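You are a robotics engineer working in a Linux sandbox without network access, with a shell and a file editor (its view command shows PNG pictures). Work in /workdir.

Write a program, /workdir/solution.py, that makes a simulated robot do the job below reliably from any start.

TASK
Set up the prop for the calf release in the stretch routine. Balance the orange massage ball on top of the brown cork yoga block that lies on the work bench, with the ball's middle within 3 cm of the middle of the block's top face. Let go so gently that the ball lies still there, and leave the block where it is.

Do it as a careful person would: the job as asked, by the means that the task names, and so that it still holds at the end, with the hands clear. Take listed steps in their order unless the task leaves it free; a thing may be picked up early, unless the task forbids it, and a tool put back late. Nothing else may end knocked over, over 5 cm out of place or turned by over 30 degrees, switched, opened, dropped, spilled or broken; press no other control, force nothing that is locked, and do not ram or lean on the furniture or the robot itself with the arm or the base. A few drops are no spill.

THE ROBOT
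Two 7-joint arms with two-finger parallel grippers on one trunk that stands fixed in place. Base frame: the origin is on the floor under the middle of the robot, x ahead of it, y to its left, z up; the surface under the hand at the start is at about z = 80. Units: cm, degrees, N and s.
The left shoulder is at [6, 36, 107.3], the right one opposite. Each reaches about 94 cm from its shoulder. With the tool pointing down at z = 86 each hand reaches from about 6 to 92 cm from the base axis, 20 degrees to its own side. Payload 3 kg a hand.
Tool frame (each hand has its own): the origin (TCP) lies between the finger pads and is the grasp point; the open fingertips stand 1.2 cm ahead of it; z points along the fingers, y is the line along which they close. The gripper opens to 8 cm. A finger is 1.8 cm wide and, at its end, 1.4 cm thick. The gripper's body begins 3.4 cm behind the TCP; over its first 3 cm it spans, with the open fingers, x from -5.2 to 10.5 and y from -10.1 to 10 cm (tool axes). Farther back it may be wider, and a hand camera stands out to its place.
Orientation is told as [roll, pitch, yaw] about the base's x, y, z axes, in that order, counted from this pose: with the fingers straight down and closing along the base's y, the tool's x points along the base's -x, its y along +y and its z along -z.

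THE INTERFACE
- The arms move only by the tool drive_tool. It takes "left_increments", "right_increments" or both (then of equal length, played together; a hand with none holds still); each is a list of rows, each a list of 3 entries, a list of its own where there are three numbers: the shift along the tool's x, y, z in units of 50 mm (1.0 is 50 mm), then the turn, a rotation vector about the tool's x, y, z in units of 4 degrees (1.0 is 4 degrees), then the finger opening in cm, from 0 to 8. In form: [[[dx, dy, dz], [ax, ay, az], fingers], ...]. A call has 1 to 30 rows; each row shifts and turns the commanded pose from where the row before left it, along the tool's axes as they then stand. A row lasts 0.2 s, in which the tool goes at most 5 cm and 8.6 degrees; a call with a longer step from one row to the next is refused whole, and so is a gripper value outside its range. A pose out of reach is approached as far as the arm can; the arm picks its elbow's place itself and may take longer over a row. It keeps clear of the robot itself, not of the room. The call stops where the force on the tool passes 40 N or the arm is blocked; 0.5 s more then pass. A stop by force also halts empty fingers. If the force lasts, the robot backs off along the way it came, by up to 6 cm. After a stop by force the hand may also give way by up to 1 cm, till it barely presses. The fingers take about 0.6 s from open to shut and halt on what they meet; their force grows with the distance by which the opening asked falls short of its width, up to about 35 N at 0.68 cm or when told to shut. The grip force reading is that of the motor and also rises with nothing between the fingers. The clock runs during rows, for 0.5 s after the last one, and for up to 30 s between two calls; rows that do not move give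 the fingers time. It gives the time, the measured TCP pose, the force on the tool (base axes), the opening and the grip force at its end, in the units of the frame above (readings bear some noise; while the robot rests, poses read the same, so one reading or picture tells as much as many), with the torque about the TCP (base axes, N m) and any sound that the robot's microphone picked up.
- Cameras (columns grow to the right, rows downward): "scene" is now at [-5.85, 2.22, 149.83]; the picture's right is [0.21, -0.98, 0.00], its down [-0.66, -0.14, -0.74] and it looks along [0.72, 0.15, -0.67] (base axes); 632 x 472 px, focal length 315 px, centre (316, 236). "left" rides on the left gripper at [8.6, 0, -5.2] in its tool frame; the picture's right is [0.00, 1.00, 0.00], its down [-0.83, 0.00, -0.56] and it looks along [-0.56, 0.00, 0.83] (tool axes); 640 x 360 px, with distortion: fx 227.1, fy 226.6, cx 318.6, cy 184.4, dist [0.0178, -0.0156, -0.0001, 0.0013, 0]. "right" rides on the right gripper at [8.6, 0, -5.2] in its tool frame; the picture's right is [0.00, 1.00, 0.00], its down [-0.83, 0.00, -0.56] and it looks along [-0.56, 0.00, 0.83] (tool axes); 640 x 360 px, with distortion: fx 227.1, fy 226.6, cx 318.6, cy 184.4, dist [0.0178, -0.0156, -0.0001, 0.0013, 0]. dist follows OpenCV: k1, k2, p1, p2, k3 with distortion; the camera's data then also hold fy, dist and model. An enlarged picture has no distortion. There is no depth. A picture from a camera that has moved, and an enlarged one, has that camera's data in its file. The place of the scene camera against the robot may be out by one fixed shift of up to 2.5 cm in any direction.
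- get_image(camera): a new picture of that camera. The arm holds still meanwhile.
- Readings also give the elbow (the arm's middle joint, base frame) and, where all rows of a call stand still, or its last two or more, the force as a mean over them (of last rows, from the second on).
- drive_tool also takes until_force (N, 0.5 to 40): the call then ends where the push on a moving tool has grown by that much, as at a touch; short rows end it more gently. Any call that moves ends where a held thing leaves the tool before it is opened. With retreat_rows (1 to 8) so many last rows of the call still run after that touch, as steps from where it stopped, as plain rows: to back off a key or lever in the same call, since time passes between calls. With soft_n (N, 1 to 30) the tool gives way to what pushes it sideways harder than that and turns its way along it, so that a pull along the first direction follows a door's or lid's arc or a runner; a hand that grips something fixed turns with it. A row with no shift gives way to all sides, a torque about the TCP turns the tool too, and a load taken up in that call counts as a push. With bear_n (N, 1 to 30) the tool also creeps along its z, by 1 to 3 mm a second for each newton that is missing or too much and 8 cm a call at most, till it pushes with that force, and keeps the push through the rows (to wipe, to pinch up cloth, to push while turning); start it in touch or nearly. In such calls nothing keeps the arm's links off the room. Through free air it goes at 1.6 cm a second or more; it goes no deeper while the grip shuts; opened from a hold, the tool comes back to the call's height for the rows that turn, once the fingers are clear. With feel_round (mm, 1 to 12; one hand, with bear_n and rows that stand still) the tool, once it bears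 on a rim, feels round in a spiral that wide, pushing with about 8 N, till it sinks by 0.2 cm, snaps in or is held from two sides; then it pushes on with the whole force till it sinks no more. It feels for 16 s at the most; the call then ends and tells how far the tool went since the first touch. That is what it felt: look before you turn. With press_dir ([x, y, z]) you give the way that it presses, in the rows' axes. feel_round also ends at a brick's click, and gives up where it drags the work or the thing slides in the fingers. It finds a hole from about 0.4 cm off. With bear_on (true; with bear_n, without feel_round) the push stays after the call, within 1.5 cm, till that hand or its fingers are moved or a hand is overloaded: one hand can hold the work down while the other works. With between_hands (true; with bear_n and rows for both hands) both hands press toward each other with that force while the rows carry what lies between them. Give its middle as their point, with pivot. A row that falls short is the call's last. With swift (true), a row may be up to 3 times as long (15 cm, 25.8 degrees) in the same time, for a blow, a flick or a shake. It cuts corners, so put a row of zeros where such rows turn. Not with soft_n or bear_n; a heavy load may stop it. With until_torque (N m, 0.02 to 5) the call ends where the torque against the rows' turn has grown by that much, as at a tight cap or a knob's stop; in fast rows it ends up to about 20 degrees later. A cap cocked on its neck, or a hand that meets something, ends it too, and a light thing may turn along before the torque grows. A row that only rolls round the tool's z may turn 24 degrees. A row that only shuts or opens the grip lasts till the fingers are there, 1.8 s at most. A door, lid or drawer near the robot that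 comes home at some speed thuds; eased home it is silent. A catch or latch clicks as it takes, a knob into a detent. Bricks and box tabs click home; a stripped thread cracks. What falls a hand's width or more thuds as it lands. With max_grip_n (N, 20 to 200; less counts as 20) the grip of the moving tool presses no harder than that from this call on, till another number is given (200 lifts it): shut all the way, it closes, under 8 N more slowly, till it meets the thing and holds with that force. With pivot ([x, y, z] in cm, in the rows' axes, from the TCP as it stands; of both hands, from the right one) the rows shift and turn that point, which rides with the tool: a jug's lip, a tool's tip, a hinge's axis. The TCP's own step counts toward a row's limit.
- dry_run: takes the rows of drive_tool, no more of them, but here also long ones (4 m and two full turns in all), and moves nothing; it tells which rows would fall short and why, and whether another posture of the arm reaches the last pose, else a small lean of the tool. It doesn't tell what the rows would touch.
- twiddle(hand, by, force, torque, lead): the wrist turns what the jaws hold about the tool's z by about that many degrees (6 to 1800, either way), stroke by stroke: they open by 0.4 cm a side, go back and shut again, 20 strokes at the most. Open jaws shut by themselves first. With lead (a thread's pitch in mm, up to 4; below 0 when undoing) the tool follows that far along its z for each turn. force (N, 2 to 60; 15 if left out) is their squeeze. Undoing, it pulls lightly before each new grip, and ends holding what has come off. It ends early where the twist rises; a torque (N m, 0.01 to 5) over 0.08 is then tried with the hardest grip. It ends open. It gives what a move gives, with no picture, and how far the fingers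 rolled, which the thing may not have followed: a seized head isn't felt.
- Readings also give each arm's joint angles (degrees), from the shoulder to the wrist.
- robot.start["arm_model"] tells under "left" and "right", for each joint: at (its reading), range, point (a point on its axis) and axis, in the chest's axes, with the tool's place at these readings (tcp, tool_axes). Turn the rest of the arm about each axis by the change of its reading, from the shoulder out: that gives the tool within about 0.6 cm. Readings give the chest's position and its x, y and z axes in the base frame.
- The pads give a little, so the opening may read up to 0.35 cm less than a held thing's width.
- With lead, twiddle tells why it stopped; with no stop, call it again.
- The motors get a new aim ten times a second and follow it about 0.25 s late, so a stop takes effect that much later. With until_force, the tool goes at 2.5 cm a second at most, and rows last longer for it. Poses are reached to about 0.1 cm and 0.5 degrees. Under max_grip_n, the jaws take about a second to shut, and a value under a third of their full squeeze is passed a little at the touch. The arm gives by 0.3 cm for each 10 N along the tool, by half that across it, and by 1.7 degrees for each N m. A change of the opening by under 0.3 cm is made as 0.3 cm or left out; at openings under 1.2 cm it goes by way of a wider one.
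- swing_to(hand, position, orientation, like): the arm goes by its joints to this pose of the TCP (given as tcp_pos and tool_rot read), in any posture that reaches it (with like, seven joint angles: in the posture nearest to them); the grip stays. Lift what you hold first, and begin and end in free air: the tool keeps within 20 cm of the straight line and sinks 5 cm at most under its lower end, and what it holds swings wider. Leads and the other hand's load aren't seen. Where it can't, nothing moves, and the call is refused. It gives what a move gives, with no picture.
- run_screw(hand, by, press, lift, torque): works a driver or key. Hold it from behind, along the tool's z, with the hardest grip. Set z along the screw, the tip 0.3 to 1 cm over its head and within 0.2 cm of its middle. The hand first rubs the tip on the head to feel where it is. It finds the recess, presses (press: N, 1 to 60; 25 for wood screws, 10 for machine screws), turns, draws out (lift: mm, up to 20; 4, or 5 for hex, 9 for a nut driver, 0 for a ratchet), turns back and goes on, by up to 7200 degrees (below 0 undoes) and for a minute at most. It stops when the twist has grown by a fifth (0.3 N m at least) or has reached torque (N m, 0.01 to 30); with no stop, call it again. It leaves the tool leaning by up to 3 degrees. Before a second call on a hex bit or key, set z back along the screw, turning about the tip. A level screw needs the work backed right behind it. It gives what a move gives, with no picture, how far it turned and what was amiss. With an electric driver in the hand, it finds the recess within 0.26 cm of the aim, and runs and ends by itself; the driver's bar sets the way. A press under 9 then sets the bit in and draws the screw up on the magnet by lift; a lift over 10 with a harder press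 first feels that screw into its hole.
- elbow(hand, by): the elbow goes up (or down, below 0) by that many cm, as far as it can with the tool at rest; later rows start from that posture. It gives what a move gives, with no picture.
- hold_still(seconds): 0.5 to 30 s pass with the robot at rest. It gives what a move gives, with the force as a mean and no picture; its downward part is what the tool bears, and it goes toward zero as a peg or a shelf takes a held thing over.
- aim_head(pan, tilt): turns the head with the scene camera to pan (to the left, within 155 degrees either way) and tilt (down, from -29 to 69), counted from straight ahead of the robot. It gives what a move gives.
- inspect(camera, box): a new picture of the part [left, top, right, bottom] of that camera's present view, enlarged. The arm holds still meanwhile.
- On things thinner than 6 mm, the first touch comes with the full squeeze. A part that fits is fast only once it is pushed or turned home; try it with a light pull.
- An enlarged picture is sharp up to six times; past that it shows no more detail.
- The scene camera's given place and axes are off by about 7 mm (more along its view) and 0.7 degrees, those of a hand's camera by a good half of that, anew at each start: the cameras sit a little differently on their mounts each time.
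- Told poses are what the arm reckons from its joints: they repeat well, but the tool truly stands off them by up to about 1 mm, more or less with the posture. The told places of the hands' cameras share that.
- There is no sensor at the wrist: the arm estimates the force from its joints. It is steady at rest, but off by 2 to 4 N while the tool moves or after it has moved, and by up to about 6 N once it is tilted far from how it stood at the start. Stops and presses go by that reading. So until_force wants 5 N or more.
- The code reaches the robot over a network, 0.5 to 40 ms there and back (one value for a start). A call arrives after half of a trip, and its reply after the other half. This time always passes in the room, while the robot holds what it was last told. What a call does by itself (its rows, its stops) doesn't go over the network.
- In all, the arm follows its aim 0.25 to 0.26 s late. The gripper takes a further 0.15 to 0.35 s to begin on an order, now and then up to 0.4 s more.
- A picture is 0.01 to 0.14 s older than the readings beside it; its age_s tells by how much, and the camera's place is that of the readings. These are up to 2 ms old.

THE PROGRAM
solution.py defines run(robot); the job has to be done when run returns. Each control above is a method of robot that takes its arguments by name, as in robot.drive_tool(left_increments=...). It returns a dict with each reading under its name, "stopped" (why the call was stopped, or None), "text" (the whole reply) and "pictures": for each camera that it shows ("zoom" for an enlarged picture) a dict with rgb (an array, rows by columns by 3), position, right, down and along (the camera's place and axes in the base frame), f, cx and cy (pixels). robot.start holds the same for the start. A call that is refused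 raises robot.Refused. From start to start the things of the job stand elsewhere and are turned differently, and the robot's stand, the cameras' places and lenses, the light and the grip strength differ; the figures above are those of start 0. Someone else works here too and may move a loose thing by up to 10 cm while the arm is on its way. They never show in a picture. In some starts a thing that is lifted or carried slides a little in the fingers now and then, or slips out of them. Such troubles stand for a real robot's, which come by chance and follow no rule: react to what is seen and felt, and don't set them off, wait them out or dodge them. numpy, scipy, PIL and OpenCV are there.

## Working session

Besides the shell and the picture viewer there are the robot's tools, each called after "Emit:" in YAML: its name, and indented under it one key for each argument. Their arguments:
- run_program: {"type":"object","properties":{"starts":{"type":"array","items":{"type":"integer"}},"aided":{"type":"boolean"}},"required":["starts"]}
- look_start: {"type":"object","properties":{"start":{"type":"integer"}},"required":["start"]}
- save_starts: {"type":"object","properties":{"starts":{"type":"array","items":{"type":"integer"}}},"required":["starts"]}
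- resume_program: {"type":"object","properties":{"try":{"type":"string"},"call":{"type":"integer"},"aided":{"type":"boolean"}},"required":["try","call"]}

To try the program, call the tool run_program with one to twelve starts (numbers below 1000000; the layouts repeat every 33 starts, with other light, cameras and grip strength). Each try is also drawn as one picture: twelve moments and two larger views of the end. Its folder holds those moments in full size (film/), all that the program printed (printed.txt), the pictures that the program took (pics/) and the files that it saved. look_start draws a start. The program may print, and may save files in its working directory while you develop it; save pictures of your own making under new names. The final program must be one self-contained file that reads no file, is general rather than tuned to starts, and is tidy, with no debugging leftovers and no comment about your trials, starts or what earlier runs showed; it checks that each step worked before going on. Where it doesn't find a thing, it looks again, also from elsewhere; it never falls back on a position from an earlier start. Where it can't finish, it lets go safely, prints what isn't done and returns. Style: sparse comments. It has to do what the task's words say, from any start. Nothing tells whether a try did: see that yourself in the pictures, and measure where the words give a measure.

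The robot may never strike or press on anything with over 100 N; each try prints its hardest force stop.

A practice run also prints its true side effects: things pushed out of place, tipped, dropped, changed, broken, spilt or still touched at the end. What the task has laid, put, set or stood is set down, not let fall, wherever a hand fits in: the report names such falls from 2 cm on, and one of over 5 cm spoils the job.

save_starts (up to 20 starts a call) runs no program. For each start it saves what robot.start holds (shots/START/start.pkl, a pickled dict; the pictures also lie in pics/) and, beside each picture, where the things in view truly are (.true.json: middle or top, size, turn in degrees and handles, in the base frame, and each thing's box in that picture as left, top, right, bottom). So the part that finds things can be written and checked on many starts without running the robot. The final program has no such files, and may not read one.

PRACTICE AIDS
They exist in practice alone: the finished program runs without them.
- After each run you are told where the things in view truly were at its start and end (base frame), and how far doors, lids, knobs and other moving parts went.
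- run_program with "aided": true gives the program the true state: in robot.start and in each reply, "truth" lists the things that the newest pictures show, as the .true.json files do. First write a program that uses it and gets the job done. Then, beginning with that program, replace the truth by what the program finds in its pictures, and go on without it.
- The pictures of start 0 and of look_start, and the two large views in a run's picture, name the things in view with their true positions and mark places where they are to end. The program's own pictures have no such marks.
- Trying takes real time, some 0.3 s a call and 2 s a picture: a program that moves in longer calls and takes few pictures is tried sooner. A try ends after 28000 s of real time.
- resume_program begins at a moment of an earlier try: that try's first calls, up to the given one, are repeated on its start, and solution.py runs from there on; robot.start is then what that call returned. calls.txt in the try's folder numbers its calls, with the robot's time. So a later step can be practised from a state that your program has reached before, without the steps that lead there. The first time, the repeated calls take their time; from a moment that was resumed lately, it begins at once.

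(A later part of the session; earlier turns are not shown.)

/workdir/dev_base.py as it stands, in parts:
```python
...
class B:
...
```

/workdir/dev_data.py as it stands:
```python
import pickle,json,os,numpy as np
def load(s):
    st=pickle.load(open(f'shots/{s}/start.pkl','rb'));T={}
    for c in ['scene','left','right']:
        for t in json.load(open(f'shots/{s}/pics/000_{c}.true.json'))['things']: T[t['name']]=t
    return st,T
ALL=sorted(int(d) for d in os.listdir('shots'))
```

```bash
cd /workdir; cat > part_vision.py <<'E'
"""Balance the orange massage ball on the middle of the cork yoga block."""
from collections import namedtuple
from itertools import product

import cv2
import numpy as np
from scipy.ndimage import map_coordinates
from scipy.optimize import minimize
from scipy.spatial.transform import Rotation

BENCH_Z = 80.0
BALL_R = 3.15
BLOCK_HALF = np.array([11.4, 7.6, 3.8])
ON_BENCH = BENCH_Z + BALL_R
ON_BLOCK = ON_BENCH + 2 * BLOCK_HALF[2]
UP = np.array([0.0, 0.0, 1.0])


def unit(v):
    return v / np.linalg.norm(v, axis=-1, keepdims=True)


def flat_distance(a, b):
    return float(np.hypot(a[0] - b[0], a[1] - b[1]))


def heading(degrees):
    return np.array([np.cos(np.radians(degrees)), np.sin(np.radians(degrees)), 0.0])


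class Block(namedtuple("Block", "x y yaw")):
    CORNERS = np.array(list(product((-1, 1), repeat=3))) * BLOCK_HALF

    @property
    def middle(self):
        return np.array([self.x, self.y, BENCH_Z + BLOCK_HALF[2]])

    @property
    def seat(self):
        """Where the ball's middle is to end."""
        return np.array([self.x, self.y, ON_BLOCK])

    @property
    def axes(self):
        return np.array([heading(self.yaw), heading(self.yaw + 90), UP])

    def corners(self):
        return self.middle + self.CORNERS @ self.axes

    def distance(self, points):
        """Signed distance of points from the block's surface."""
        out = np.abs((points - self.middle) @ self.axes.T) - BLOCK_HALF
        return np.linalg.norm(np.maximum(out, 0), axis=-1) + np.minimum(out.max(axis=-1), 0)

    def is_under(self, point):
        return self.distance(np.array([point[0], point[1], self.middle[2]])) < 0.5


class View:
    """An undistorted picture, its colours told as log ratios against the bench's wood."""

    def __init__(self, picture):
        self.f = picture["f"]
        self.lens = np.array([[self.f, 0, picture["cx"]],
                              [0, picture.get("fy", self.f), picture["cy"]], [0, 0, 1.0]])
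        self.position = np.array(picture["position"], float)
        self.axes = np.array([picture[k] for k in ("right", "down", "along")], float)
        rgb = np.asarray(picture["rgb"], np.float32)
        if picture.get("dist") is not None:
            maps = cv2.initUndistortRectifyMap(self.lens, np.array(picture["dist"], float), None,
                                               self.lens, rgb.shape[1::-1], cv2.CV_32FC1)
            rgb = cv2.remap(rgb, *maps, cv2.INTER_LINEAR, borderMode=cv2.BORDER_REPLICATE)
        logs = np.log(cv2.GaussianBlur(rgb, (0, 0), 1.0) + 4)
        red, yellow = logs[..., 0] - logs[..., 1], logs[..., 1] - logs[..., 2]
        wood = (red > 0.03) & (red < 0.4) & (yellow > 0.12) & (yellow < 0.5)
        self.red = red - (np.median(red[wood]) if wood.any() else 0.17)
        self.yellow = yellow - (np.median(yellow[wood]) if wood.any() else 0.24)

    def project(self, points):
        seen = (points - self.position) @ self.axes.T @ self.lens.T
        return seen[..., :2] / np.maximum(seen[..., 2:], 1e-3), seen[..., 2]

    def rays(self, pixels):
        return unit(np.c_[pixels, np.ones(len(pixels))] @ np.linalg.inv(self.lens).T @ self.axes)

    def on_level(self, rays, z):
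        return self.position + rays * (z - self.position[2]) / np.minimum(rays[..., 2:], -1e-3)

    @staticmethod
    def sample(image, pixels):
        return map_coordinates(image, [pixels[..., 1], pixels[..., 0]], order=1, cval=0.0)

    @staticmethod
    def outlines(mask, opening):
        kernel = cv2.getStructuringElement(cv2.MORPH_ELLIPSE, (opening, opening))
        mask = cv2.morphologyEx(mask.astype(np.uint8), cv2.MORPH_OPEN, kernel)
        found = cv2.findContours(mask, cv2.RETR_EXTERNAL, cv2.CHAIN_APPROX_NONE)[0]
        return [c[:, 0].astype(float) for c in found if cv2.contourArea(c) > 40]

    def spheres(self):
        """Round orange things as (share of the rim seen, direction, range for the ball's size)."""
        orange = (self.red > 0.26) & (self.yellow > 0.25) & (self.yellow < 3 * self.red)
        found = []
        for outline in self.outlines(orange, 3):
            inner = ((outline > 1) & (outline < np.array(orange.shape[::-1]) - 2)).all(axis=1)
            cone = fit_cone(self.rays(outline[inner]), 1 / self.f) if inner.sum() > 20 else None
            if cone:
                share, direction, angle = cone
                found.append((share, direction, BALL_R / np.sin(angle)))
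        return sorted(found, key=lambda sphere: -sphere[0])

    def find_ball(self, block):
        """The middle of the ball where it lies on the bench or on the block, or None."""
        for _, direction, distance in self.spheres():
            places = [self.on_level(direction, ON_BENCH)]
            raised = self.on_level(direction, ON_BLOCK)
            if block and block.is_under(raised):
                places.append(raised)
            misfits = [abs(np.linalg.norm(p - self.position) / distance - 1) for p in places]
            if min(misfits) < 0.2:
                return places[int(np.argmin(misfits))]
        return None

    def find_block(self, guess=None):
        """The best fit of the block's outline, as (share of the outline confirmed, block)."""
        tint = (2 * self.red + self.yellow) / 3
        brown = (self.red < 0.3) & (np.abs(self.yellow - 1.2 * self.red) < 0.13)
        cork = (np.clip(tint, -0.03, 0.13) * brown).astype(np.float32)
        ground = np.clip(tint, -0.03, 0.13).astype(np.float32)
        guesses = [guess] if guess else []
        for level in (0.04, 0.07):
            for outline in self.outlines(cv2.GaussianBlur(cork, (0, 0), 1.5) > level, 7):
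                patch = self.on_level(self.rays(outline), BENCH_Z + 1.5 * BLOCK_HALF[2])
                (x, y), sides, turn = cv2.minAreaRect(patch[:, :2].astype(np.float32))
                if 8 < min(sides) and 14 < max(sides) < 48 and np.hypot(x, y) < 140:
                    if all(flat_distance(g, (x, y)) > 3 for g in guesses[bool(guess):]):
                        guesses += [Block(x, y, turn + extra) for extra in (0, 45, 90, 135)]
        if not guesses:
            return 0.0, None

        def support(values, band):
            block = Block(*values)
            pixels, depth = self.project(block.corners())
            if depth.min() < 3:
                return 0.0
            hull = cv2.convexHull(pixels.astype(np.float32))[:, 0].astype(float)
            edges = np.roll(hull, -1, axis=0) - hull
            rim = hull[:, None] + edges[:, None] * np.linspace(0.04, 0.96, 20)[:, None]
            width = max(2.0, band * self.f / depth.mean())
            outward = (unit(edges)[:, None, ::-1] * [1, -1]
                       * width * np.array([0.3, 0.65, 1.0])[:, None, None, None])
            inside = self.sample(cork, rim - outward).mean(axis=0)
            outside = self.sample(ground, rim + outward).mean(axis=0)
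            steps = np.tanh((inside - outside) / 0.05) * np.clip(inside / 0.04, 0, 1)
            return np.average(steps.mean(axis=1), weights=np.linalg.norm(edges, axis=1))

        def fit(start, band):
            simplex = np.array(start) + np.vstack([np.zeros(3), np.diag([1, 1, 8]) * band])
            best = minimize(lambda v: -support(v, band), start, method="Nelder-Mead", options={
                "initial_simplex": simplex, "xatol": 0.1 * band, "fatol": 0.01, "maxfev": 120})
            return -best.fun, Block(*best.x)

        rough = sorted((fit(g, 2.5) for g in guesses), reverse=True)[:3]
        return max(fit(fit(block, 1.2)[1], 0.6) for _, block in rough)


def fit_cone(rays, pixel):
    """The round cone that most rays lie on, as (share of its rim seen, axis, half angle)."""
    picks = np.random.default_rng(0).integers(len(rays), size=(150, 3))
    a, b, c = rays[picks].transpose(1, 0, 2)
    axes = unit(np.cross(b - a, c - a) + 1e-15)
    axes *= np.sign((axes * a).sum(axis=1, keepdims=True))
    angles = np.arccos(np.clip((axes * a).sum(axis=1), -1, 1))
    misses = np.arccos(np.clip(axes @ rays.T, -1, 1)) - angles[:, None]
    votes = ((np.abs(misses) < pixel).sum(axis=1) - (misses > 3 * pixel).sum(axis=1) / 2)
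    miss = misses[np.argmax(np.where(angles < 0.6, votes, -np.inf))]
    for _ in range(3):
        rim = rays[np.abs(miss) < 1.2 * pixel]
        if len(rim) < max(15, 0.35 * len(rays)):
            return None
        axis = unit(np.linalg.lstsq(rim, np.ones(len(rim)), rcond=None)[0])
        angle = np.arccos(np.clip(rim @ axis, -1, 1)).mean()
        miss = np.arccos(np.clip(rays @ axis, -1, 1)) - angle
    across = unit(np.cross(axis, rim[0]))
    bearings = np.arctan2(rim @ across, rim @ np.cross(axis, across))
    share = np.count_nonzero(np.histogram(bearings, 24, (-np.pi, np.pi))[0]) / 24
    return (share, axis, angle + 0.3 * pixel) if share > 0.4 else None
E
cat > dev_eval.py <<'E'
from dev_data import *
from part_vision import *
import time,sys
rows=[]
for s in (ALL if len(sys.argv)<2 else [a for a in ALL if a>=int(sys.argv[1])]):
    st,T=load(s); b=np.array(T['massage ball']['centre']);k=T['yoga block']
    out=f'{s:3d}'
    for c in ('scene','left','right'):
        t=time.time();v=View(st['pictures'][c]); sc,B=v.find_block(); p=v.find_ball(None); sp=v.spheres()
        out+=f' | {c[0]} '
        out+=('ball %4.1f sh %.2f r %.2f n%d'%(flat_distance(p,b),sp[0][0],sp[0][2]/np.linalg.norm(b-v.position),len(sp)) if p is not None else 'ball none              n%d'%len(sp))
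        out+=(' blk %.2f %5.1f %3.0f'%(sc,flat_distance(B,k['centre']),(B.yaw-k['yaw']+90)%180-90) if B else ' blk none          ')
    print(out,'%.1f'%(time.time()-t))
E
python3 dev_eval.py
```

```text
  0 | s ball  2.8 sh 1.00 r 1.06 n1 blk 0.81   3.3   1 | l ball  0.7 sh 1.00 r 1.03 n2 blk 0.65   0.9  -0 | r ball  0.5 sh 1.00 r 1.01 n2 blk 0.47   0.6   1 0.1
  1 | s ball  0.5 sh 1.00 r 1.04 n1 blk 0.89   1.2   1 | l ball  0.2 sh 0.54 r 1.03 n2 blk 0.81   0.6  -0 | r ball  0.2 sh 1.00 r 1.02 n1 blk 0.29   9.3  74 0.1
  2 | s ball  1.8 sh 1.00 r 1.09 n1 blk 0.86   1.5   1 | l ball  0.8 sh 1.00 r 1.04 n1 blk 0.82   0.6   0 | r ball  0.7 sh 1.00 r 1.02 n2 blk 0.45   1.0   1 0.2
  3 | s ball  2.1 sh 1.00 r 1.02 n1 blk 0.85   2.2   0 | l ball  0.3 sh 1.00 r 1.02 n4 blk 0.80   0.3  -0 | r ball  0.7 sh 1.00 r 1.02 n2 blk 0.69   0.8  -0 0.1
  4 | s ball  2.9 sh 1.00 r 1.06 n1 blk 0.78   3.6   2 | l ball  1.1 sh 0.58 r 1.02 n1 blk 0.90   0.7  -0 | r ball  0.4 sh 0.96 r 4.43 n2 blk 0.52   1.2   2 0.1
  5 | s ball  3.1 sh 1.00 r 1.01 n2 blk 0.43  79.3 -16 | l ball  0.8 sh 1.00 r 1.02 n2 blk 0.87   0.8   0 | r ball  0.6 sh 1.00 r 1.02 n1 blk 0.68   0.7   0 0.2
  6 | s ball  1.1 sh 1.00 r 1.04 n1 blk 0.72   2.0  -0 | l ball  0.6 sh 0.71 r 1.01 n2 blk 0.75   0.4   1 | r ball  0.2 sh 1.00 r 1.02 n2 blk 0.69   0.1   0 0.1
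  7 | s ball  2.0 sh 1.00 r 1.10 n1 blk 0.47   5.0 -23 | l ball 58.0 sh 0.46 r 1.94 n1 blk 0.65   0.6  -1 | r ball  0.1 sh 1.00 r 1.04 n1 blk 0.84   0.4  -0 0.1
  8 | s ball  2.2 sh 1.00 r 1.07 n1 blk 0.64   2.4   1 | l ball  0.1 sh 1.00 r 1.02 n2 blk 0.63   0.1   1 | r ball  0.5 sh 1.00 r 1.04 n1 blk 0.62   0.4  -0 0.1
  9 | s ball  1.9 sh 1.00 r 1.06 n1 blk 0.86   1.9   1 | l ball  0.5 sh 1.00 r 1.01 n2 blk 0.77   0.7   1 | r ball  0.3 sh 1.00 r 1.02 n2 blk 0.55   0.3  -0 0.1
 10 | s ball  1.4 sh 1.00 r 1.07 n1 blk 0.85   2.1  -1 | l ball  1.1 sh 1.00 r 1.02 n1 blk 0.77   1.0  -0 | r ball  0.6 sh 1.00 r 1.05 n2 blk 0.60   0.3   0 0.2
 11 | s ball  2.6 sh 1.00 r 1.07 n1 blk 0.74   3.0   2 | l ball  0.9 sh 1.00 r 1.04 n2 blk 0.53   0.8   3 | r ball  0.3 sh 1.00 r 1.02 n3 blk 0.73   0.9   0 0.2
 12 | s ball  3.2 sh 1.00 r 1.08 n1 blk 0.73   2.2  -1 | l ball  0.9 sh 0.83 r 1.05 n1 blk 0.79   0.7  -1 | r ball  1.1 sh 1.00 r 1.05 n2 blk 0.51   1.7   8 0.1
 13 | s ball  1.1 sh 1.00 r 1.04 n1 blk 0.87   0.8   1 | l ball none              n1 blk 0.87   0.4  -0 | r ball  0.8 sh 1.00 r 1.00 n2 blk 0.66   0.7  -1 0.2
 14 | s ball  2.5 sh 1.00 r 1.09 n1 blk 0.56   3.2  -1 | l ball  0.3 sh 1.00 r 1.02 n2 blk 0.67   1.4   3 | r ball  0.3 sh 1.00 r 1.03 n1 blk 0.53   1.0  -1 0.1
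 15 | s ball  4.2 sh 1.00 r 1.09 n1 blk 0.56   3.3   0 | l ball 51.7 sh 0.50 r 2.20 n1 blk 0.60   0.1  -0 | r ball  0.7 sh 1.00 r 1.06 n1 blk 0.49   0.9   3 0.1
 16 | s ball  0.8 sh 1.00 r 1.03 n1 blk 0.85   0.4  -0 | l ball  0.9 sh 1.00 r 1.01 n2 blk 0.86   0.3  -0 | r ball  0.4 sh 1.00 r 1.04 n2 blk 0.67   1.5   1 0.1
 17 | s ball  1.6 sh 1.00 r 1.10 n1 blk 0.74   1.5   0 | l ball  0.9 sh 1.00 r 1.04 n2 blk 0.53   0.6  -1 | r ball  0.7 sh 1.00 r 1.04 n1 blk 0.48   1.6   1 0.1
 18 | s ball  0.3 sh 1.00 r 1.06 n1 blk 0.38   0.7  -1 | l ball  0.3 sh 1.00 r 1.01 n2 blk 0.69   0.5  -2 | r ball  0.2 sh 1.00 r 1.01 n1 blk 0.73   0.6  -1 0.1
 19 | s ball  1.2 sh 1.00 r 1.08 n1 blk 0.84   2.7  -0 | l ball  0.1 sh 1.00 r 1.01 n2 blk 0.83   0.3   0 | r ball  0.3 sh 1.00 r 1.05 n1 blk 0.62   0.4  -0 0.1
 20 | s ball  3.5 sh 1.00 r 1.11 n1 blk 0.80   3.7   0 | l ball  1.1 sh 0.62 r 1.06 n1 blk 0.76   0.5   0 | r ball  0.1 sh 1.00 r 1.05 n2 blk 0.45   1.8  14 0.1
 21 | s ball  2.4 sh 1.00 r 1.06 n1 blk 0.68   2.6   0 | l ball  0.8 sh 0.62 r 1.02 n2 blk 0.84   0.5   0 | r ball  0.3 sh 0.50 r 1.02 n1 blk 0.54   0.4  -1 0.2
 22 | s ball  3.0 sh 1.00 r 1.10 n1 blk 0.81   3.4  -0 | l ball  1.2 sh 1.00 r 1.02 n2 blk 0.75   1.4   0 | r ball  0.4 sh 1.00 r 1.02 n1 blk 0.60   0.5   0 0.1
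 23 | s ball  0.3 sh 1.00 r 1.07 n1 blk 0.60   0.7   2 | l ball none              n2 blk 0.77   0.2   1 | r ball  1.6 sh 1.00 r 1.03 n1 blk 0.44   1.8   0 0.1
 24 | s ball  1.6 sh 1.00 r 1.03 n1 blk 0.75   1.3   1 | l ball none              n0 blk 0.72   0.8  -1 | r ball  0.2 sh 1.00 r 1.04 n2 blk 0.56   0.6  -2 0.1
 25 | s ball  1.6 sh 1.00 r 0.97 n1 blk 0.66   1.0  -1 | l ball  0.6 sh 0.71 r 1.02 n2 blk 0.85   0.7   0 | r ball  0.6 sh 1.00 r 1.03 n1 blk 0.74   1.3  -2 0.1
 26 | s ball  1.9 sh 1.00 r 1.03 n1 blk 0.65   2.1  -0 | l ball  1.7 sh 0.62 r 1.04 n2 blk 0.81   0.2  -0 | r ball  0.5 sh 1.00 r 1.02 n1 blk 0.84   0.8   0 0.1
 27 | s ball  2.3 sh 1.00 r 0.99 n1 blk 0.59   3.1   2 | l ball none              n1 blk 0.86   0.5  -0 | r ball  0.8 sh 1.00 r 1.00 n1 blk 0.70   0.7   1 0.2
 28 | s ball  1.6 sh 1.00 r 1.06 n1 blk 0.88   1.3  -0 | l ball  0.7 sh 1.00 r 1.04 n2 blk 0.83   0.7  -0 | r ball  0.3 sh 1.00 r 1.04 n1 blk 0.41   5.5 -89 0.1
 29 | s ball  2.0 sh 1.00 r 1.06 n2 blk 0.60   2.1  -1 | l ball  0.9 sh 1.00 r 1.03 n4 blk 0.59   0.7   1 | r ball  0.6 sh 1.00 r 1.07 n1 blk 0.46   0.8  -1 0.1
 30 | s ball  1.7 sh 1.00 r 1.04 n1 blk 0.51   4.7  -1 | l ball  0.7 sh 0.88 r 3.46 n2 blk 0.80   0.6  -0 | r ball 81.2 sh 0.62 r 2.87 n2 blk 0.58   0.9   0 0.1
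 31 | s ball  2.1 sh 1.00 r 1.07 n1 blk 0.85   2.3   1 | l ball  0.9 sh 1.00 r 1.01 n2 blk 0.90   1.2  -0 | r ball  0.2 sh 1.00 r 1.01 n1 blk 0.42   0.1  -2 0.1
 32 | s ball  0.8 sh 1.00 r 1.05 n1 blk 0.86   0.8  -0 | l ball  0.6 sh 1.00 r 1.02 n1 blk 0.68   0.6  -0 | r ball none              n0 blk 0.65   0.4  -0 0.1
```

```bash
cd /workdir; python3 - <<'E'
from dev_data import *
from part_vision import *
A=[];Bd=[]
for s in ALL:
    st,T=load(s); b=np.array(T['massage ball']['centre'])
    for c in ('scene','left','right'):
        v=View(st['pictures'][c]); pb=v.project(b)[0]
        m=cv2.morphologyEx(((v.red>0.26)&(v.yellow>0.25)).astype(np.uint8),cv2.MORPH_OPEN,np.ones((3,3)))
        n,lab,stt,cen=cv2.connectedComponentsWithStats(m)
        for i in range(1,n):
            if stt[i,4]<50: continue
            r,y=v.red[lab==i],v.yellow[lab==i]
            row=[np.median(r),np.median(y),np.median(y/r),np.percentile(y/r,97),np.percentile(y/r,3),stt[i,4]]
            (A if np.linalg.norm(cen[i]-pb)<28 else Bd).append(row)
            if (s,c) in((7,'left'),(15,'left'),(30,'right')): print(s,c,cen[i].round(),np.round(row,2))
np.set_printoptions(suppress=True,precision=2)
print(np.percentile(A,[0,5,50,95,100],axis=0));print(np.percentile(Bd,[0,5,25,50,75,95,100],axis=0))
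import glob,json
for f in sorted(glob.glob('runs/004_start0/pics/*left.png')):
    p=json.load(open(f[:-3]+'json'));p['rgb']=cv2.imread(f)[...,::-1];v=View(p)
    print(f[-12:],[(round(s,2),(v.position+d*r).round(2)) for s,d,r in v.spheres()], v.find_block())
E
```

```text
7 left [ 39. 324.] [  0.28   0.33   1.21   1.33   1.02 193.  ]
15 left [ 56. 334.] [  0.28   0.33   1.21   1.28   1.1  253.  ]
30 right [372.  15.] [4.800e-01 6.000e-01 1.240e+00 1.410e+00 8.600e-01 1.502e+03]
30 right [235. 317.] [3.10e-01 9.50e-01 3.09e+00 3.88e+00 1.92e+00 5.75e+02]
[[   0.42    0.47    1.08    1.22    0.79  130.  ]
 [   0.44    0.51    1.11    1.24    0.82  171.2 ]
 [   0.47    0.57    1.21    1.33    0.9   866.  ]
 [   0.51    0.64    1.29    1.42    0.97 2120.2 ]
 [   0.53    0.73    1.39    1.51    1.18 3398.  ]]
[[  0.27   0.31   1.1    1.17   0.89  53.  ]
 [  0.28   0.32   1.17   1.25   1.    57.6 ]
 [  0.28   0.35   1.25   1.4    1.1   97.  ]
 [  0.3    0.9    2.98   3.58   1.58 205.  ]
 [  0.32   1.02   3.29   3.88   2.14 316.  ]
 [  0.33   1.12   3.53   4.28   2.58 552.8 ]
 [  0.37   1.25   3.79   4.57   2.72 677.  ]]
000_left.png [(np.float64(1.0), array([ 65.82, -17.46,  81.88])), (np.float64(0.42), array([ 84.14, -25.82,  96.  ]))] (np.float64(0.6481142873270118), Block(x=np.float64(83.62463782480827), y=np.float64(32.795701090244386), yaw=np.float64(221.56391893582656)))
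006_left.png [(np.float64(1.0), array([ 65.67, -16.65,  81.56]))] (np.float64(0.27156070877780913), Block(x=np.float64(73.7569428253546), y=np.float64(21.4062980398279), yaw=np.float64(217.21120090786087)))
008_left.png [(np.float64(1.0), array([ 65.66, -16.67,  82.6 ]))] (0.0, None)
012_left.png [(np.float64(0.83), array([ 65.59, -16.59,  82.8 ]))] (0.0, None)
014_left.png [(np.float64(0.54), array([ 65.65, -16.49,  82.44]))] (0.0, None)
020_left.png [(np.float64(0.5), array([72.51, 32.53, 96.67]))] (np.float64(0.45336279080993747), Block(x=np.float64(84.86794791532746), y=np.float64(32.8776318137193), yaw=np.float64(40.987314762266855)))
022_left.png [(np.float64(0.46), array([84.73, 33.02, 96.69]))] (np.float64(0.5268275898068745), Block(x=np.float64(84.48033583947381), y=np.float64(32.44401500151302), yaw=np.float64(221.01451369905504)))
056_left.png [(np.float64(1.0), array([85.02, 32.61, 90.52]))] (np.float64(0.602162274644582), Block(x=np.float64(84.60319767504534), y=np.float64(32.454115109342155), yaw=np.float64(222.14425376648495)))
```

```bash
cd /workdir; python3 - <<'E'
s=open('part_vision.py').read()
a=s.index('    def spheres(self)'); b=s.index('    def find_block(')
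s=s[:a]+'''    def spheres(self, squash=1.0):
        """Round orange things as (share of the rim seen, direction, range at the ball's size).

        squash is how far the fingers have narrowed the ball along the picture's rows.
        """
        orange = (self.red > 0.26) & (self.yellow > 0.2) & (self.yellow < 1.9 * self.red)
        found = []
        for outline in self.outlines(orange, 3):
            core = (outline + outline.mean(axis=0)) / 2
            rim = outline[((outline > 1) & (outline < np.array(orange.shape[::-1]) - 2)).all(1)]
            if len(rim) < 20 or np.median(self.sample(self.red, core)) < 0.35:
                continue
            rays = self.rays(rim)
            rays = unit(rays + np.outer(rays @ self.axes[0], self.axes[0]) * (1 / squash - 1))
            cone = fit_cone(rays, 1 / self.f)
            if cone:
                share, direction, angle = cone
                found.append((share, direction, BALL_R / np.sin(angle)))
        return sorted(found, key=lambda sphere: -sphere[0])

    def find_ball(self, block):
        """The ball lying on the bench or the block, as (share of its rim seen, middle)."""
        for share, direction, distance in self.spheres():
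            places = [self.on_level(direction, ON_BENCH)]
            raised = self.on_level(direction, ON_BLOCK)
            if block and block.is_under(raised):
                places.append(raised)
            by_size = self.position + direction * distance
            place = min(places, key=lambda p: np.linalg.norm(p - by_size))
            if np.linalg.norm(place - by_size) < 0.8 + 0.04 * distance + 0.001 * distance ** 2:
                return share, place
            if share > 0.8 and ON_BENCH < by_size[2] < ON_BLOCK + 3:
                return share / 2, by_size
        return 0.0, None

'''+s[b:]
s=s.replace('''        return max(fit(fit(block, 1.2)[1], 0.6) for _, block in rough)
''','''        return max(fit(fit(block, 1.2)[1], 0.6) for _, block in rough)

    @cached_property
    def open_ground(self):
        """For each pixel, how many pixels off the nearest thing is that isn't wood, cork or ball."""
        known = (self.red > -0.1) & (np.abs(self.yellow - 1.2 * self.red)
                                     < 0.1 + 0.25 * np.maximum(self.red, 0))
        other = cv2.morphologyEx((~known).astype(np.uint8), cv2.MORPH_OPEN, np.ones((3, 3)))
        other = cv2.morphologyEx(other, cv2.MORPH_CLOSE, np.ones((9, 9)))
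        return np.minimum(cv2.distanceTransform(1 - other, cv2.DIST_L2, 3), 1000)

    def room_around(self, points):
        """How many cm around each point this picture shows to be free of other things."""
        pixels, depth = self.project(points)
        return self.sample(self.open_ground, pixels) * np.maximum(depth, 0) / self.f
''')
s=s.replace("angle + 0.3 * pixel) if share > 0.4","angle + 0.7 * pixel) if share > 0.35").replace("from itertools","from functools import cached_property\nfrom itertools")
open('part_vision.py','w').write(s)
E
cat > part_motion.py <<'E'


OPEN = 8.0
ARM_LENGTH = 71.7
WRIST_BACK, WRIST_ASIDE = 20.7, 8.8
GRASP_POINT = np.array([0.0, 0.0, 0.2])
HOVER_Z = BENCH_Z + 28
TRAVEL_Z = BENCH_Z + 38
HAND_OUTLINE = np.array(
    [(x, y, 1.2) for x in (-0.9, 0.9) for y in (-5.4, 5.4)]
    + [(x * half, y, z) for half, z in ((2.5, -3.4), (3.2, -10.0))
       for x in (-1, 1) for y in (-10, -6, 6, 10)]
    + [(10.5, -1.5, -6.0), (10.5, 1.5, -6.0), (8.6, 0.0, -4.7), (-5.2, -1.5, -5.0), (-5.2, 1.5, -5.0)]
    + [(x, y, -15.0) for x, y in ((5, 0), (-5, 0), (0, 8), (0, -8))])


class Setback(Exception):
    """A step didn't work out; the job goes on after a fresh look."""


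class Stuck(Exception):
    """The job can't be finished."""


def tool_axes(roll, pitch, yaw):
    turn = Rotation.from_euler("xyz", [roll, pitch, yaw], degrees=True)
    return turn.as_matrix() @ np.diag([-1.0, 1.0, -1.0])


class Pose(namedtuple("Pose", "position tilt yaw")):
    """A tool pose whose fingers close along a level line; a positive tilt raises the camera."""

    @property
    def axes(self):
        return tool_axes(0, self.tilt, self.yaw)

    def shifted(self, shift):
        return self._replace(position=self.position + shift)

    def at_height(self, z):
        return self.shifted(UP * (z - self.position[2]))

    def backed(self, distance):
        return self.shifted(-distance * self.axes[:, 2])

    def toward(self, other, share):
        return Pose(*(a + (b - a) * share for a, b in zip(self, other)))

    def to_base(self, points):
        return self.position + points @ self.axes.T

    def to_tool(self, points):
        return (points - self.position) @ self.axes

    def with_point_at(self, point, place):
        return self._replace(position=place - self.axes @ point)


class Hand:
    def __init__(self, robot, side):
        self.robot, self.side, self.reading = robot, side, robot.start
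        self.outward = 1 if side == "left" else -1
        self.shoulder = (np.array(robot.start["chest position"])
                         + robot.start["arm_model"][side]["point"][0])
        self.opening = OPEN
        self.parked = False

    def read(self, name):
        return np.array(self.reading[f"{self.side}_{name}"], float)

    def look(self):
        return View(self.robot.get_image(camera=self.side)["pictures"][self.side])

    def bearing(self, place):
        return np.degrees(np.arctan2(place[1] - self.shoulder[1], place[0] - self.shoulder[0]))

    @property
    def pose(self):
        _, tilt, yaw = self.read("tool_rot")
        position = self.read("tcp_pos")
        by_joint = self.bearing(position) + self.outward * self.read("joint angles")[6]
        return Pose(position, tilt, yaw + 360 * round((by_joint - yaw) / 360))

    @property
    def holding(self):
        return self.opening == 0 and 1.3 * BALL_R < self.read("gripper_width") < 2.2 * BALL_R

    def posed(self, place, tilt, spin=180):
        """A pose at this place; with a spin of 180 degrees the camera is on the far side."""
        return Pose(np.array(place, float), tilt, self.bearing(place) - self.outward * spin)

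    def slack(self, pose):
        """How many cm the arm could still stretch in this pose."""
        x, y, z = pose.backed(WRIST_BACK).to_tool(self.shoulder)
        return ARM_LENGTH - np.hypot(np.hypot(x, y) - WRIST_ASIDE, z)

    def reach_left(self, place):
        """How many cm beyond this place the hand reaches at its best tilt."""
        reach = ARM_LENGTH + np.hypot(WRIST_BACK, WRIST_ASIDE)
        return reach - np.linalg.norm(place - self.shoulder)

    def drawn_in(self, pose, spare, level=True):
        """The pose, brought toward the shoulder as far as it takes to leave that much slack."""
        inward = unit((self.shoulder - pose.position) * [1, 1, not level])
        for _ in range(4):
            pose = pose.shifted(inward * max(0.0, spare - self.slack(pose)))
        return pose

    def drive(self, rows, **options):
        for first in range(0, len(rows), 30):
            increments = {f"{self.side}_increments": rows[first:first + 30]}
            self.reading = self.robot.drive_tool(**increments, **options)
            if self.reading["stopped"]:
                break
        return self.reading["stopped"]

    def steer(self, goal, step, **options):
        """Go straight to the goal by at most step cm a row; gives the reason for a stop."""
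        start = self.pose
        turn = np.hypot(goal.tilt - start.tilt, goal.yaw - start.yaw)
        count = int(max(np.linalg.norm(goal.position - start.position) / step, turn / 7)) + 1
        paces = np.convolve(np.ones(count), np.ones(3 if step > 0.5 else 1))
        position, axes = start.position, tool_axes(*self.read("tool_rot"))
        rows = []
        for share in np.cumsum(paces) / paces.sum():
            pose = start.toward(goal, share)
            shift = (pose.position - position) @ axes
            twist = Rotation.from_matrix(axes.T @ pose.axes).as_rotvec(degrees=True)
            rows.append([(shift / 5).tolist(), (twist / 4).tolist(), self.opening])
            position, axes = pose.position, pose.axes
        self.parked = False
        return self.drive(rows, **options)

    def move(self, goal, step=4.0, within=1.5, **options):
        held = self.holding
        for _ in range(2):
            stopped = self.steer(goal, step, **options)
            if held and not self.holding:
                raise Setback("the ball slipped out of the fingers")
            if stopped:
                raise Setback(stopped)
            miss = np.linalg.norm(self.pose.position - goal.position)
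            if miss < within:
                return
        if miss > 1.5:
            raise Setback(f"the {self.side} hand fell short by {miss:.1f} cm")

    def grip(self, opening, rows=2):
        self.opening = opening
        self.drive([[[0, 0, 0], [0, 0, 0], opening]] * rows)

    def rise(self, z):
        if self.pose.position[2] < z - 1:
            self.move(self.drawn_in(self.pose.at_height(z), 1.0))

    def travel(self, goal):
        """Take the empty hand to the goal over the top of what stands on the bench."""
        self.rise(HOVER_Z)
        self.move(self.drawn_in(goal.at_height(max(goal.position[2], HOVER_Z)), 1.5))
        if goal.position[2] < HOVER_Z:
            self.move(goal, 3.0)

    def look_down_on(self, place, z=HOVER_Z):
        above = self.posed(place - 6 * heading(self.bearing(place)), 30).at_height(z)
        self.travel(self.drawn_in(above, 3.0))
        return self.look()

    def park(self):
        if not self.parked:
            now = self.pose
            place = self.shoulder + [36, 14 * self.outward, 0]
            yaw = now.yaw + self.bearing(place) - self.bearing(now.position)
            self.rise(TRAVEL_Z - 4)
            self.move(Pose(place, 10.0, yaw).at_height(TRAVEL_Z))
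            self.parked = True


class Job:
    def __init__(self, robot):
        self.robot = robot
        self.hands = [Hand(robot, "left"), Hand(robot, "right")]
        self.overviews = [View(picture) for picture in robot.start["pictures"].values()]
        self.ball = self.block = None
        self.held_at = self.sight_error = None

    def other(self, hand):
        return self.hands[hand is self.hands[0]]

    def adopt(self, views):
        """Take the best sighting of each thing that is missing; true once both are known."""
        if self.block is None:
            share, block = max((v.find_block() for v in views), key=lambda found: found[0])
            if share > 0.5:
                self.block = block
        if self.ball is None:
            sightings = [(*v.find_ball(self.block), v.position) for v in views]
            sightings = [(share - np.linalg.norm(ball - eye) / 200, ball)
                         for share, ball, eye in sightings if share > 0.4]
            if sightings:
                self.ball = max(sightings, key=lambda found: found[0])[1]
        return self.block is not None and self.ball is not None

    def look_ahead(self, pan):
        self.robot.aim_head(pan=pan, tilt=42)
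        return View(self.robot.get_image(camera="scene")["pictures"]["scene"])

    def search(self):
        """Look for what is missing, with the head first and then from above with the hands."""
        for hand in self.hands:
            hand.park()
        for pan in (0, 30, -30):
            if self.adopt([self.look_ahead(pan)]):
                return
        for hand in self.hands:
            for x, y in ((50, 15), (82, 10), (78, 45)):
                place = np.array([x, y * hand.outward, BENCH_Z])
                if self.adopt([hand.look_down_on(place, TRAVEL_Z)]):
                    return
            hand.park()
        raise Stuck(f"the {'ball' if self.ball is None else 'block'} is nowhere to be seen")

    def room_for(self, points, views):
        seen = np.max([view.room_around(points) for view in views], axis=0)
        return np.minimum(seen, self.block.distance(points))

    def best_pose(self, hand, place, point, views):
        """The tilt and spin that bring this tool point to the place with the most room to spare."""
        options = []
        for tilt, spin in product(range(0, 61, 5), range(0, 200, 15)):
            pose = hand.posed(place, tilt, spin).with_point_at(point, place)
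            outline = pose.to_base(HAND_OUTLINE)
            slack = hand.slack(pose)
            crowding = np.clip(3 - self.room_for(outline, views), 0, None) ** 2
            cost = (abs(tilt - 20) / 20 + abs(spin - 180) / 60
                    + 0.6 * max(0, 4 - slack) + 30 * max(0, -slack)
                    + crowding @ np.interp(outline[:, 2] - BENCH_Z, (8, 14), (1, 0.15))
                    + 30 * max(0, 1.2 - self.block.distance(outline).min()))
            options.append((cost, pose))
        return min(options, key=lambda option: option[0])[1]

    def choose_hands(self):
        """The hand that picks the ball up and the hand that sets it on the block."""
        def spare(hand):
            return min(hand.reach_left(self.ball) - 5, hand.reach_left(self.block.seat) - 5)

        picker = max(self.hands, key=lambda hand: hand.reach_left(self.ball))
        placer = max(self.hands, key=lambda hand: hand.reach_left(self.block.seat))
        single = max(self.hands, key=spare)
        if spare(single) > 0:
            return single, single
        return (placer if placer.reach_left(self.ball) > 5 else picker), placer

    def examine(self, hand):
        """Look at the ball from above, and at the block too where it shows."""
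        self.other(hand).park()
        for _ in range(4):
            view = hand.look_down_on(self.ball)
            share, block = view.find_block(self.block)
            if share > 0.45:
                self.block = block
            expected, self.ball = self.ball, view.find_ball(self.block)[1]
            if self.ball is None:
                raise Setback("the ball isn't where it was")
            if flat_distance(expected, self.ball) < 6:
                return view
        raise Setback("the ball doesn't lie still")

    def ball_in_hand(self, hand, view):
        """The ball's middle in the tool frame as the hand's camera sees it, or None."""
        squash = np.clip(hand.read("gripper_width") / (2 * BALL_R), 0.88, 1)
        for _, direction, distance in view.spheres(squash):
            point = hand.pose.to_tool(view.position + direction * distance)
            if np.linalg.norm(point) < 4:
                return point
        return None

    def pick(self, hand, above):
        def reaching(pose):
            return hand.drawn_in(pose.with_point_at(GRASP_POINT, self.ball), 0.0, level=False)

        if hand.reach_left(self.ball) < -3:
            raise Stuck("the ball lies out of reach")
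        grasp = reaching(self.best_pose(hand, self.ball, GRASP_POINT, [above]))
        hand.travel(grasp.backed(9))
        expected, self.ball = self.ball, hand.look().find_ball(self.block)[1]
        if self.ball is None or flat_distance(expected, self.ball) > 2:
            raise Setback("the ball isn't where it was")
        grasp = reaching(grasp)
        hand.move(grasp.backed(5.5), 1.5, within=0.3)
        hand.move(grasp, 0.5, within=0.3, until_force=12)
        point = self.ball_in_hand(hand, hand.look())
        if point is None or np.linalg.norm(point - hand.pose.to_tool(self.ball)) > 1.5:
            raise Setback("the ball isn't between the fingers")
        hand.grip(0.0)
        point = self.ball_in_hand(hand, hand.look())
        if not hand.holding or point is None:
            raise Setback("the fingers didn't get hold of the ball")
        self.held_at = hand.pose.to_tool(self.ball) * [1, 0, 1]
        self.sight_error = point - self.held_at

    def carry(self, hand, goal, views):
        """Take the ball to the goal, no higher than the things on the way call for."""
        start = hand.pose
        points = np.vstack([HAND_OUTLINE, self.held_at + [0, 0, BALL_R]])
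        way = [start.toward(goal, share) for share in np.linspace(0, 1, 25)]
        for z in np.arange(max(start.position[2] + 2.5, goal.position[2]), HOVER_Z + 4, 2):
            swept = np.vstack([pose.at_height(z).to_base(points) for pose in way])
            if self.room_for(swept, views).min() > 1.5:
                break
        hand.move(hand.drawn_in(start.at_height(z), 0.0), 1.5)
        hand.move(hand.drawn_in(goal.at_height(z), 0.3), 2.0)
        if z > goal.position[2] + 0.5:
            hand.move(goal, 1.5)

    def check_grip(self, hand):
        """Follow any sliding of the ball in the fingers; gives the picture taken for it."""
        view = hand.look()
        point = self.ball_in_hand(hand, view)
        if point is not None:
            self.held_at = point - self.sight_error
        return view

    def set_down(self, hand, pose, place):
        """Lower the ball till it bears on the place, take the load off, let go and draw back."""
        def resting():
            return hand.drawn_in(pose.with_point_at(self.held_at, place), 0.4)

        hand.move(resting().shifted(1.5 * UP), 1.0)
        self.check_grip(hand)
        rest = resting()
        hand.move(rest.shifted(UP), 0.5, within=0.3)
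        for _ in range(3):
            touched = hand.steer(rest.shifted(-1.2 * UP), 0.1, until_force=6)
            if not hand.holding:
                raise Setback("the ball slipped out of the fingers")
            if not touched:
                raise Setback("the ball met nothing to rest on")
            if hand.pose.position[2] < rest.position[2] + 0.1:
                break
        hand.steer(hand.pose.shifted(0.1 * UP), 0.05)
        self.let_go(hand)

    def let_go(self, hand):
        self.ball = hand.pose.to_base(self.held_at)
        hand.grip(2 * BALL_R - 0.1)
        hand.grip(2 * BALL_R + 0.4)
        hand.grip(OPEN)
        if hand.read("gripper_width") < OPEN - 0.5:
            raise Setback("the fingers didn't open")
        hand.move(hand.pose.backed(8), 0.8)

    def hand_over(self, hand, above):
        """Set the ball on a free spot of the bench that both hands reach with ease."""
        views = self.overviews + [above]
        spots = np.array([(x, y, ON_BENCH) for x in range(60, 73, 3) for y in range(-15, 16, 3)])
        room = np.minimum(self.room_for(spots, views), 16)
        reach = [min(10, *(h.reach_left(spot) for h in self.hands)) for spot in spots]
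        spot = spots[np.argmax(room + reach - 0.05 * np.linalg.norm(spots - self.ball, axis=1))]
        pose = self.best_pose(hand, spot, self.held_at, views)
        self.carry(hand, pose.shifted(2.5 * UP), views)
        self.set_down(hand, pose, spot)

    def balance(self, hand, above):
        """Bring the ball over the block, find the block's middle anew and set the ball there."""
        def lookout():
            seat = self.block.seat
            return hand.drawn_in(hand.posed(seat - 5 * heading(hand.bearing(seat)) + 6 * UP, 30), 1.5)

        views = self.overviews + [above]
        self.carry(hand, lookout(), views)
        for _ in range(4):
            view = self.check_grip(hand)
            share, block = view.find_block(self.block)
            if share < 0.35:
                hand.move(hand.drawn_in(lookout().at_height(HOVER_Z + 4), 1.5), 2.0)
                continue
            expected, self.block = self.block, block
            if flat_distance(expected, block) < 3:
                break
            hand.move(lookout(), 2.0)
        else:
            self.block = None
            raise Setback("the block isn't where it was")
        pose = self.best_pose(hand, self.block.seat, self.held_at, views + [view])
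        self.set_down(hand, pose, self.block.seat)

    def is_balanced(self, hand, above):
        """Whether the ball lies still near the middle of the block's top."""
        if abs(self.ball[2] - ON_BLOCK) > 1 or above.find_block(self.block)[0] < 0.45:
            return False
        if flat_distance(self.ball, self.block) > 2.3:
            return False
        self.robot.hold_still(seconds=3)
        later = hand.look().find_ball(self.block)[1]
        if later is None or np.linalg.norm(later - self.ball) > 0.15:
            raise Setback("the ball doesn't lie still")
        return True

    def advance(self):
        """Look at the ball and move it one leg of its way; true once it lies where it should."""
        if self.ball is None or self.block is None:
            self.search()
        hand = self.choose_hands()[0]
        above = self.examine(hand)
        if self.is_balanced(hand, above):
            return True
        picker, placer = self.choose_hands()
        if picker is not hand and hand.reach_left(self.ball) < 2:
            return False
        self.pick(hand, above)
        by_the_tips = np.linalg.norm(self.held_at - GRASP_POINT) > 0.6
        if by_the_tips or (hand is not placer and hand.reach_left(self.block.seat) < 2):
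            self.hand_over(hand, above)
        else:
            self.balance(hand, above)
        return False

    def recover(self):
        """Leave both hands empty and clear, setting the ball down first if it is still held."""
        for hand in self.hands:
            if hand.holding:
                for _ in range(3):
                    hand.steer(hand.pose.at_height(ON_BENCH - 1), 0.3, until_force=8)
                self.let_go(hand)
            elif hand.opening != OPEN:
                self.ball = hand.pose.position
                hand.grip(OPEN)
            if hand.pose.position[2] < ON_BLOCK + 3:
                hand.steer(hand.pose.backed(7), 1.0)

    def do(self):
        self.adopt(self.overviews)
        upset = False
        for _ in range(14):
            try:
                if upset:
                    self.recover()
                upset = False
                if self.advance():
                    return
            except (Setback, self.robot.Refused) as setback:
                print(f"Looking again: {setback}")
                upset = True
        raise Stuck("too many tries failed")

    def withdraw(self):
        try:
            self.recover()
            for hand in self.hands:
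                hand.park()
        except (Setback, self.robot.Refused) as setback:
            print(f"The hands couldn't be drawn back all the way: {setback}")


def run(robot):
    job = Job(robot)
    try:
        job.do()
        print(f"The ball lies still, {flat_distance(job.ball, job.block):.1f} cm "
              "from the middle of the block's top.")
    except Stuck as reason:
        print(f"Not done: the ball isn't balanced on the block, as {reason}.")
    job.withdraw()
E
cat > dev_trace.py <<'E'


def _wrap(cls, name, show):
    inner = getattr(cls, name)
    def outer(self, *a, **k):
        r = inner(self, *a, **k)
        with open('trace.txt', 'a') as f: print(show(self, r, *a, **k), file=f)
        return r
    setattr(cls, name, outer)
np.set_printoptions(precision=2, suppress=True)
def _tr(h):
    return [t['centre'] for t in h.reading.get('truth', []) if t['name'] in ('massage ball', 'yoga block')]
_wrap(Hand, 'steer', lambda h, r, g, *a, **k: f"{h.reading['time']} {h.side[0]} to {g.position} t{g.tilt:.0f} y{g.yaw:.0f} err {h.pose.position-g.position} {h.pose.tilt-g.tilt:.1f} {h.pose.yaw-g.yaw:.1f} sl {h.slack(g):.1f} w {h.read('gripper_width')} F {h.read('ft_force')} J {h.read('joint angles').round().astype(int)} {(r or '')[:110]} {_tr(h) or ''}")
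_wrap(Hand, 'grip', lambda h, r, g, *a, **k: f"{h.reading['time']} grip {g:.1f} w {h.read('gripper_width')} {h.read('grasp_force')} {h.pose.position} {_tr(h) or ''}")
_wrap(View, 'find_ball', lambda v, r, *a: f"   ball {r[0]:.2f} {r[1]} from {v.position}")
_wrap(View, 'find_block', lambda v, r, *a: f"   block {r[0]:.2f} {r[1] and np.array(r[1])}")
_wrap(Job, 'ball_in_hand', lambda v, r, *a: f"   inhand {r}")
E
cat part_vision.py part_motion.py dev_trace.py > solution.py; python3 -c "import solution"
```

```text
(no output)
```

Emit:
run_program:
  starts: [1,23]
  aided: true

```text
start 1: the program ran to its end; ended at 64 s after 33 calls; force stops 0; side effects: none; picture: runs/006_start1/film.png
truly, at the start (base frame, cm): massage ball middle [57.3, -30.7, 83.1], turned 22.0 degrees; yoga block middle [93.6, 9.1, 83.8], turned -29.0 degrees; add key middle [78.1, -40.5, 85.9], slid to -0.0 (shut 0.0, open 0.2); start key middle [78.1, -44.5, 85.9], slid to -0.0 (shut 0.0, open 0.2); hold timer middle [77.5, -44.5, 82.9], turned -90.0 degrees; clear key middle [78.1, -48.5, 85.9], slid to -0.0 (shut 0.0, open 0.2)
truly, at the end (base frame, cm): massage ball middle [93.3, 9.9, 90.7], turned 58.0 degrees; yoga block middle [93.6, 9.1, 83.8], turned -29.0 degrees
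truly, parts that move: add key slides from 0 (shut) to 2 (open) mm: -0 at the start, -0 to -0 on the way, -0 at the end; start key slides from 0 (shut) to 2 (open) mm: -0 at the start, -0 to -0 on the way, -0 at the end; clear key slides from 0 (shut) to 2 (open) mm: -0 at the start, -0 to -0 on the way, -0 at the end; mat spray trigger turns from 0 (shut) to 20 (open) degrees: -0 at the start, -0 to -0 on the way, -0 at the end; middle bench drawer slides from 0 (shut) to 360 (open) mm: 0 at the start, 0 to 0 on the way, 0 at the end
The ball lies still, 0.7 cm from the middle of the block's top.

start 23: the program ran to its end; ended at 107 s after 57 calls; force stops 0; side effects: none; picture: runs/006_start23/film.png
truly, at the start (base frame, cm): massage ball middle [94.6, -9.9, 83.1], turned -61.0 degrees; yoga block middle [84.6, 7.2, 83.8], turned -3.0 degrees
truly, at the end (base frame, cm): massage ball middle [84.2, 7.4, 90.7], turned 5.0 degrees; yoga block middle [84.6, 7.2, 83.8], turned -3.0 degrees
truly, parts that move: mat spray trigger turns from 0 (shut) to 20 (open) degrees: -0 at the start, -0 to -0 on the way, -0 at the end; add key slides from 0 (shut) to 2 (open) mm: -0 at the start, -0 to -0 on the way, -0 at the end; start key slides from 0 (shut) to 2 (open) mm: -0 at the start, -0 to -0 on the way, -0 at the end; clear key slides from 0 (shut) to 2 (open) mm: -0 at the start, -0 to -0 on the way, -0 at the end; middle bench drawer slides from 0 (shut) to 360 (open) mm: 0 at the start, 0 to 0 on the way, 0 at the end
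The ball lies still, 0.4 cm from the middle of the block's top.
```

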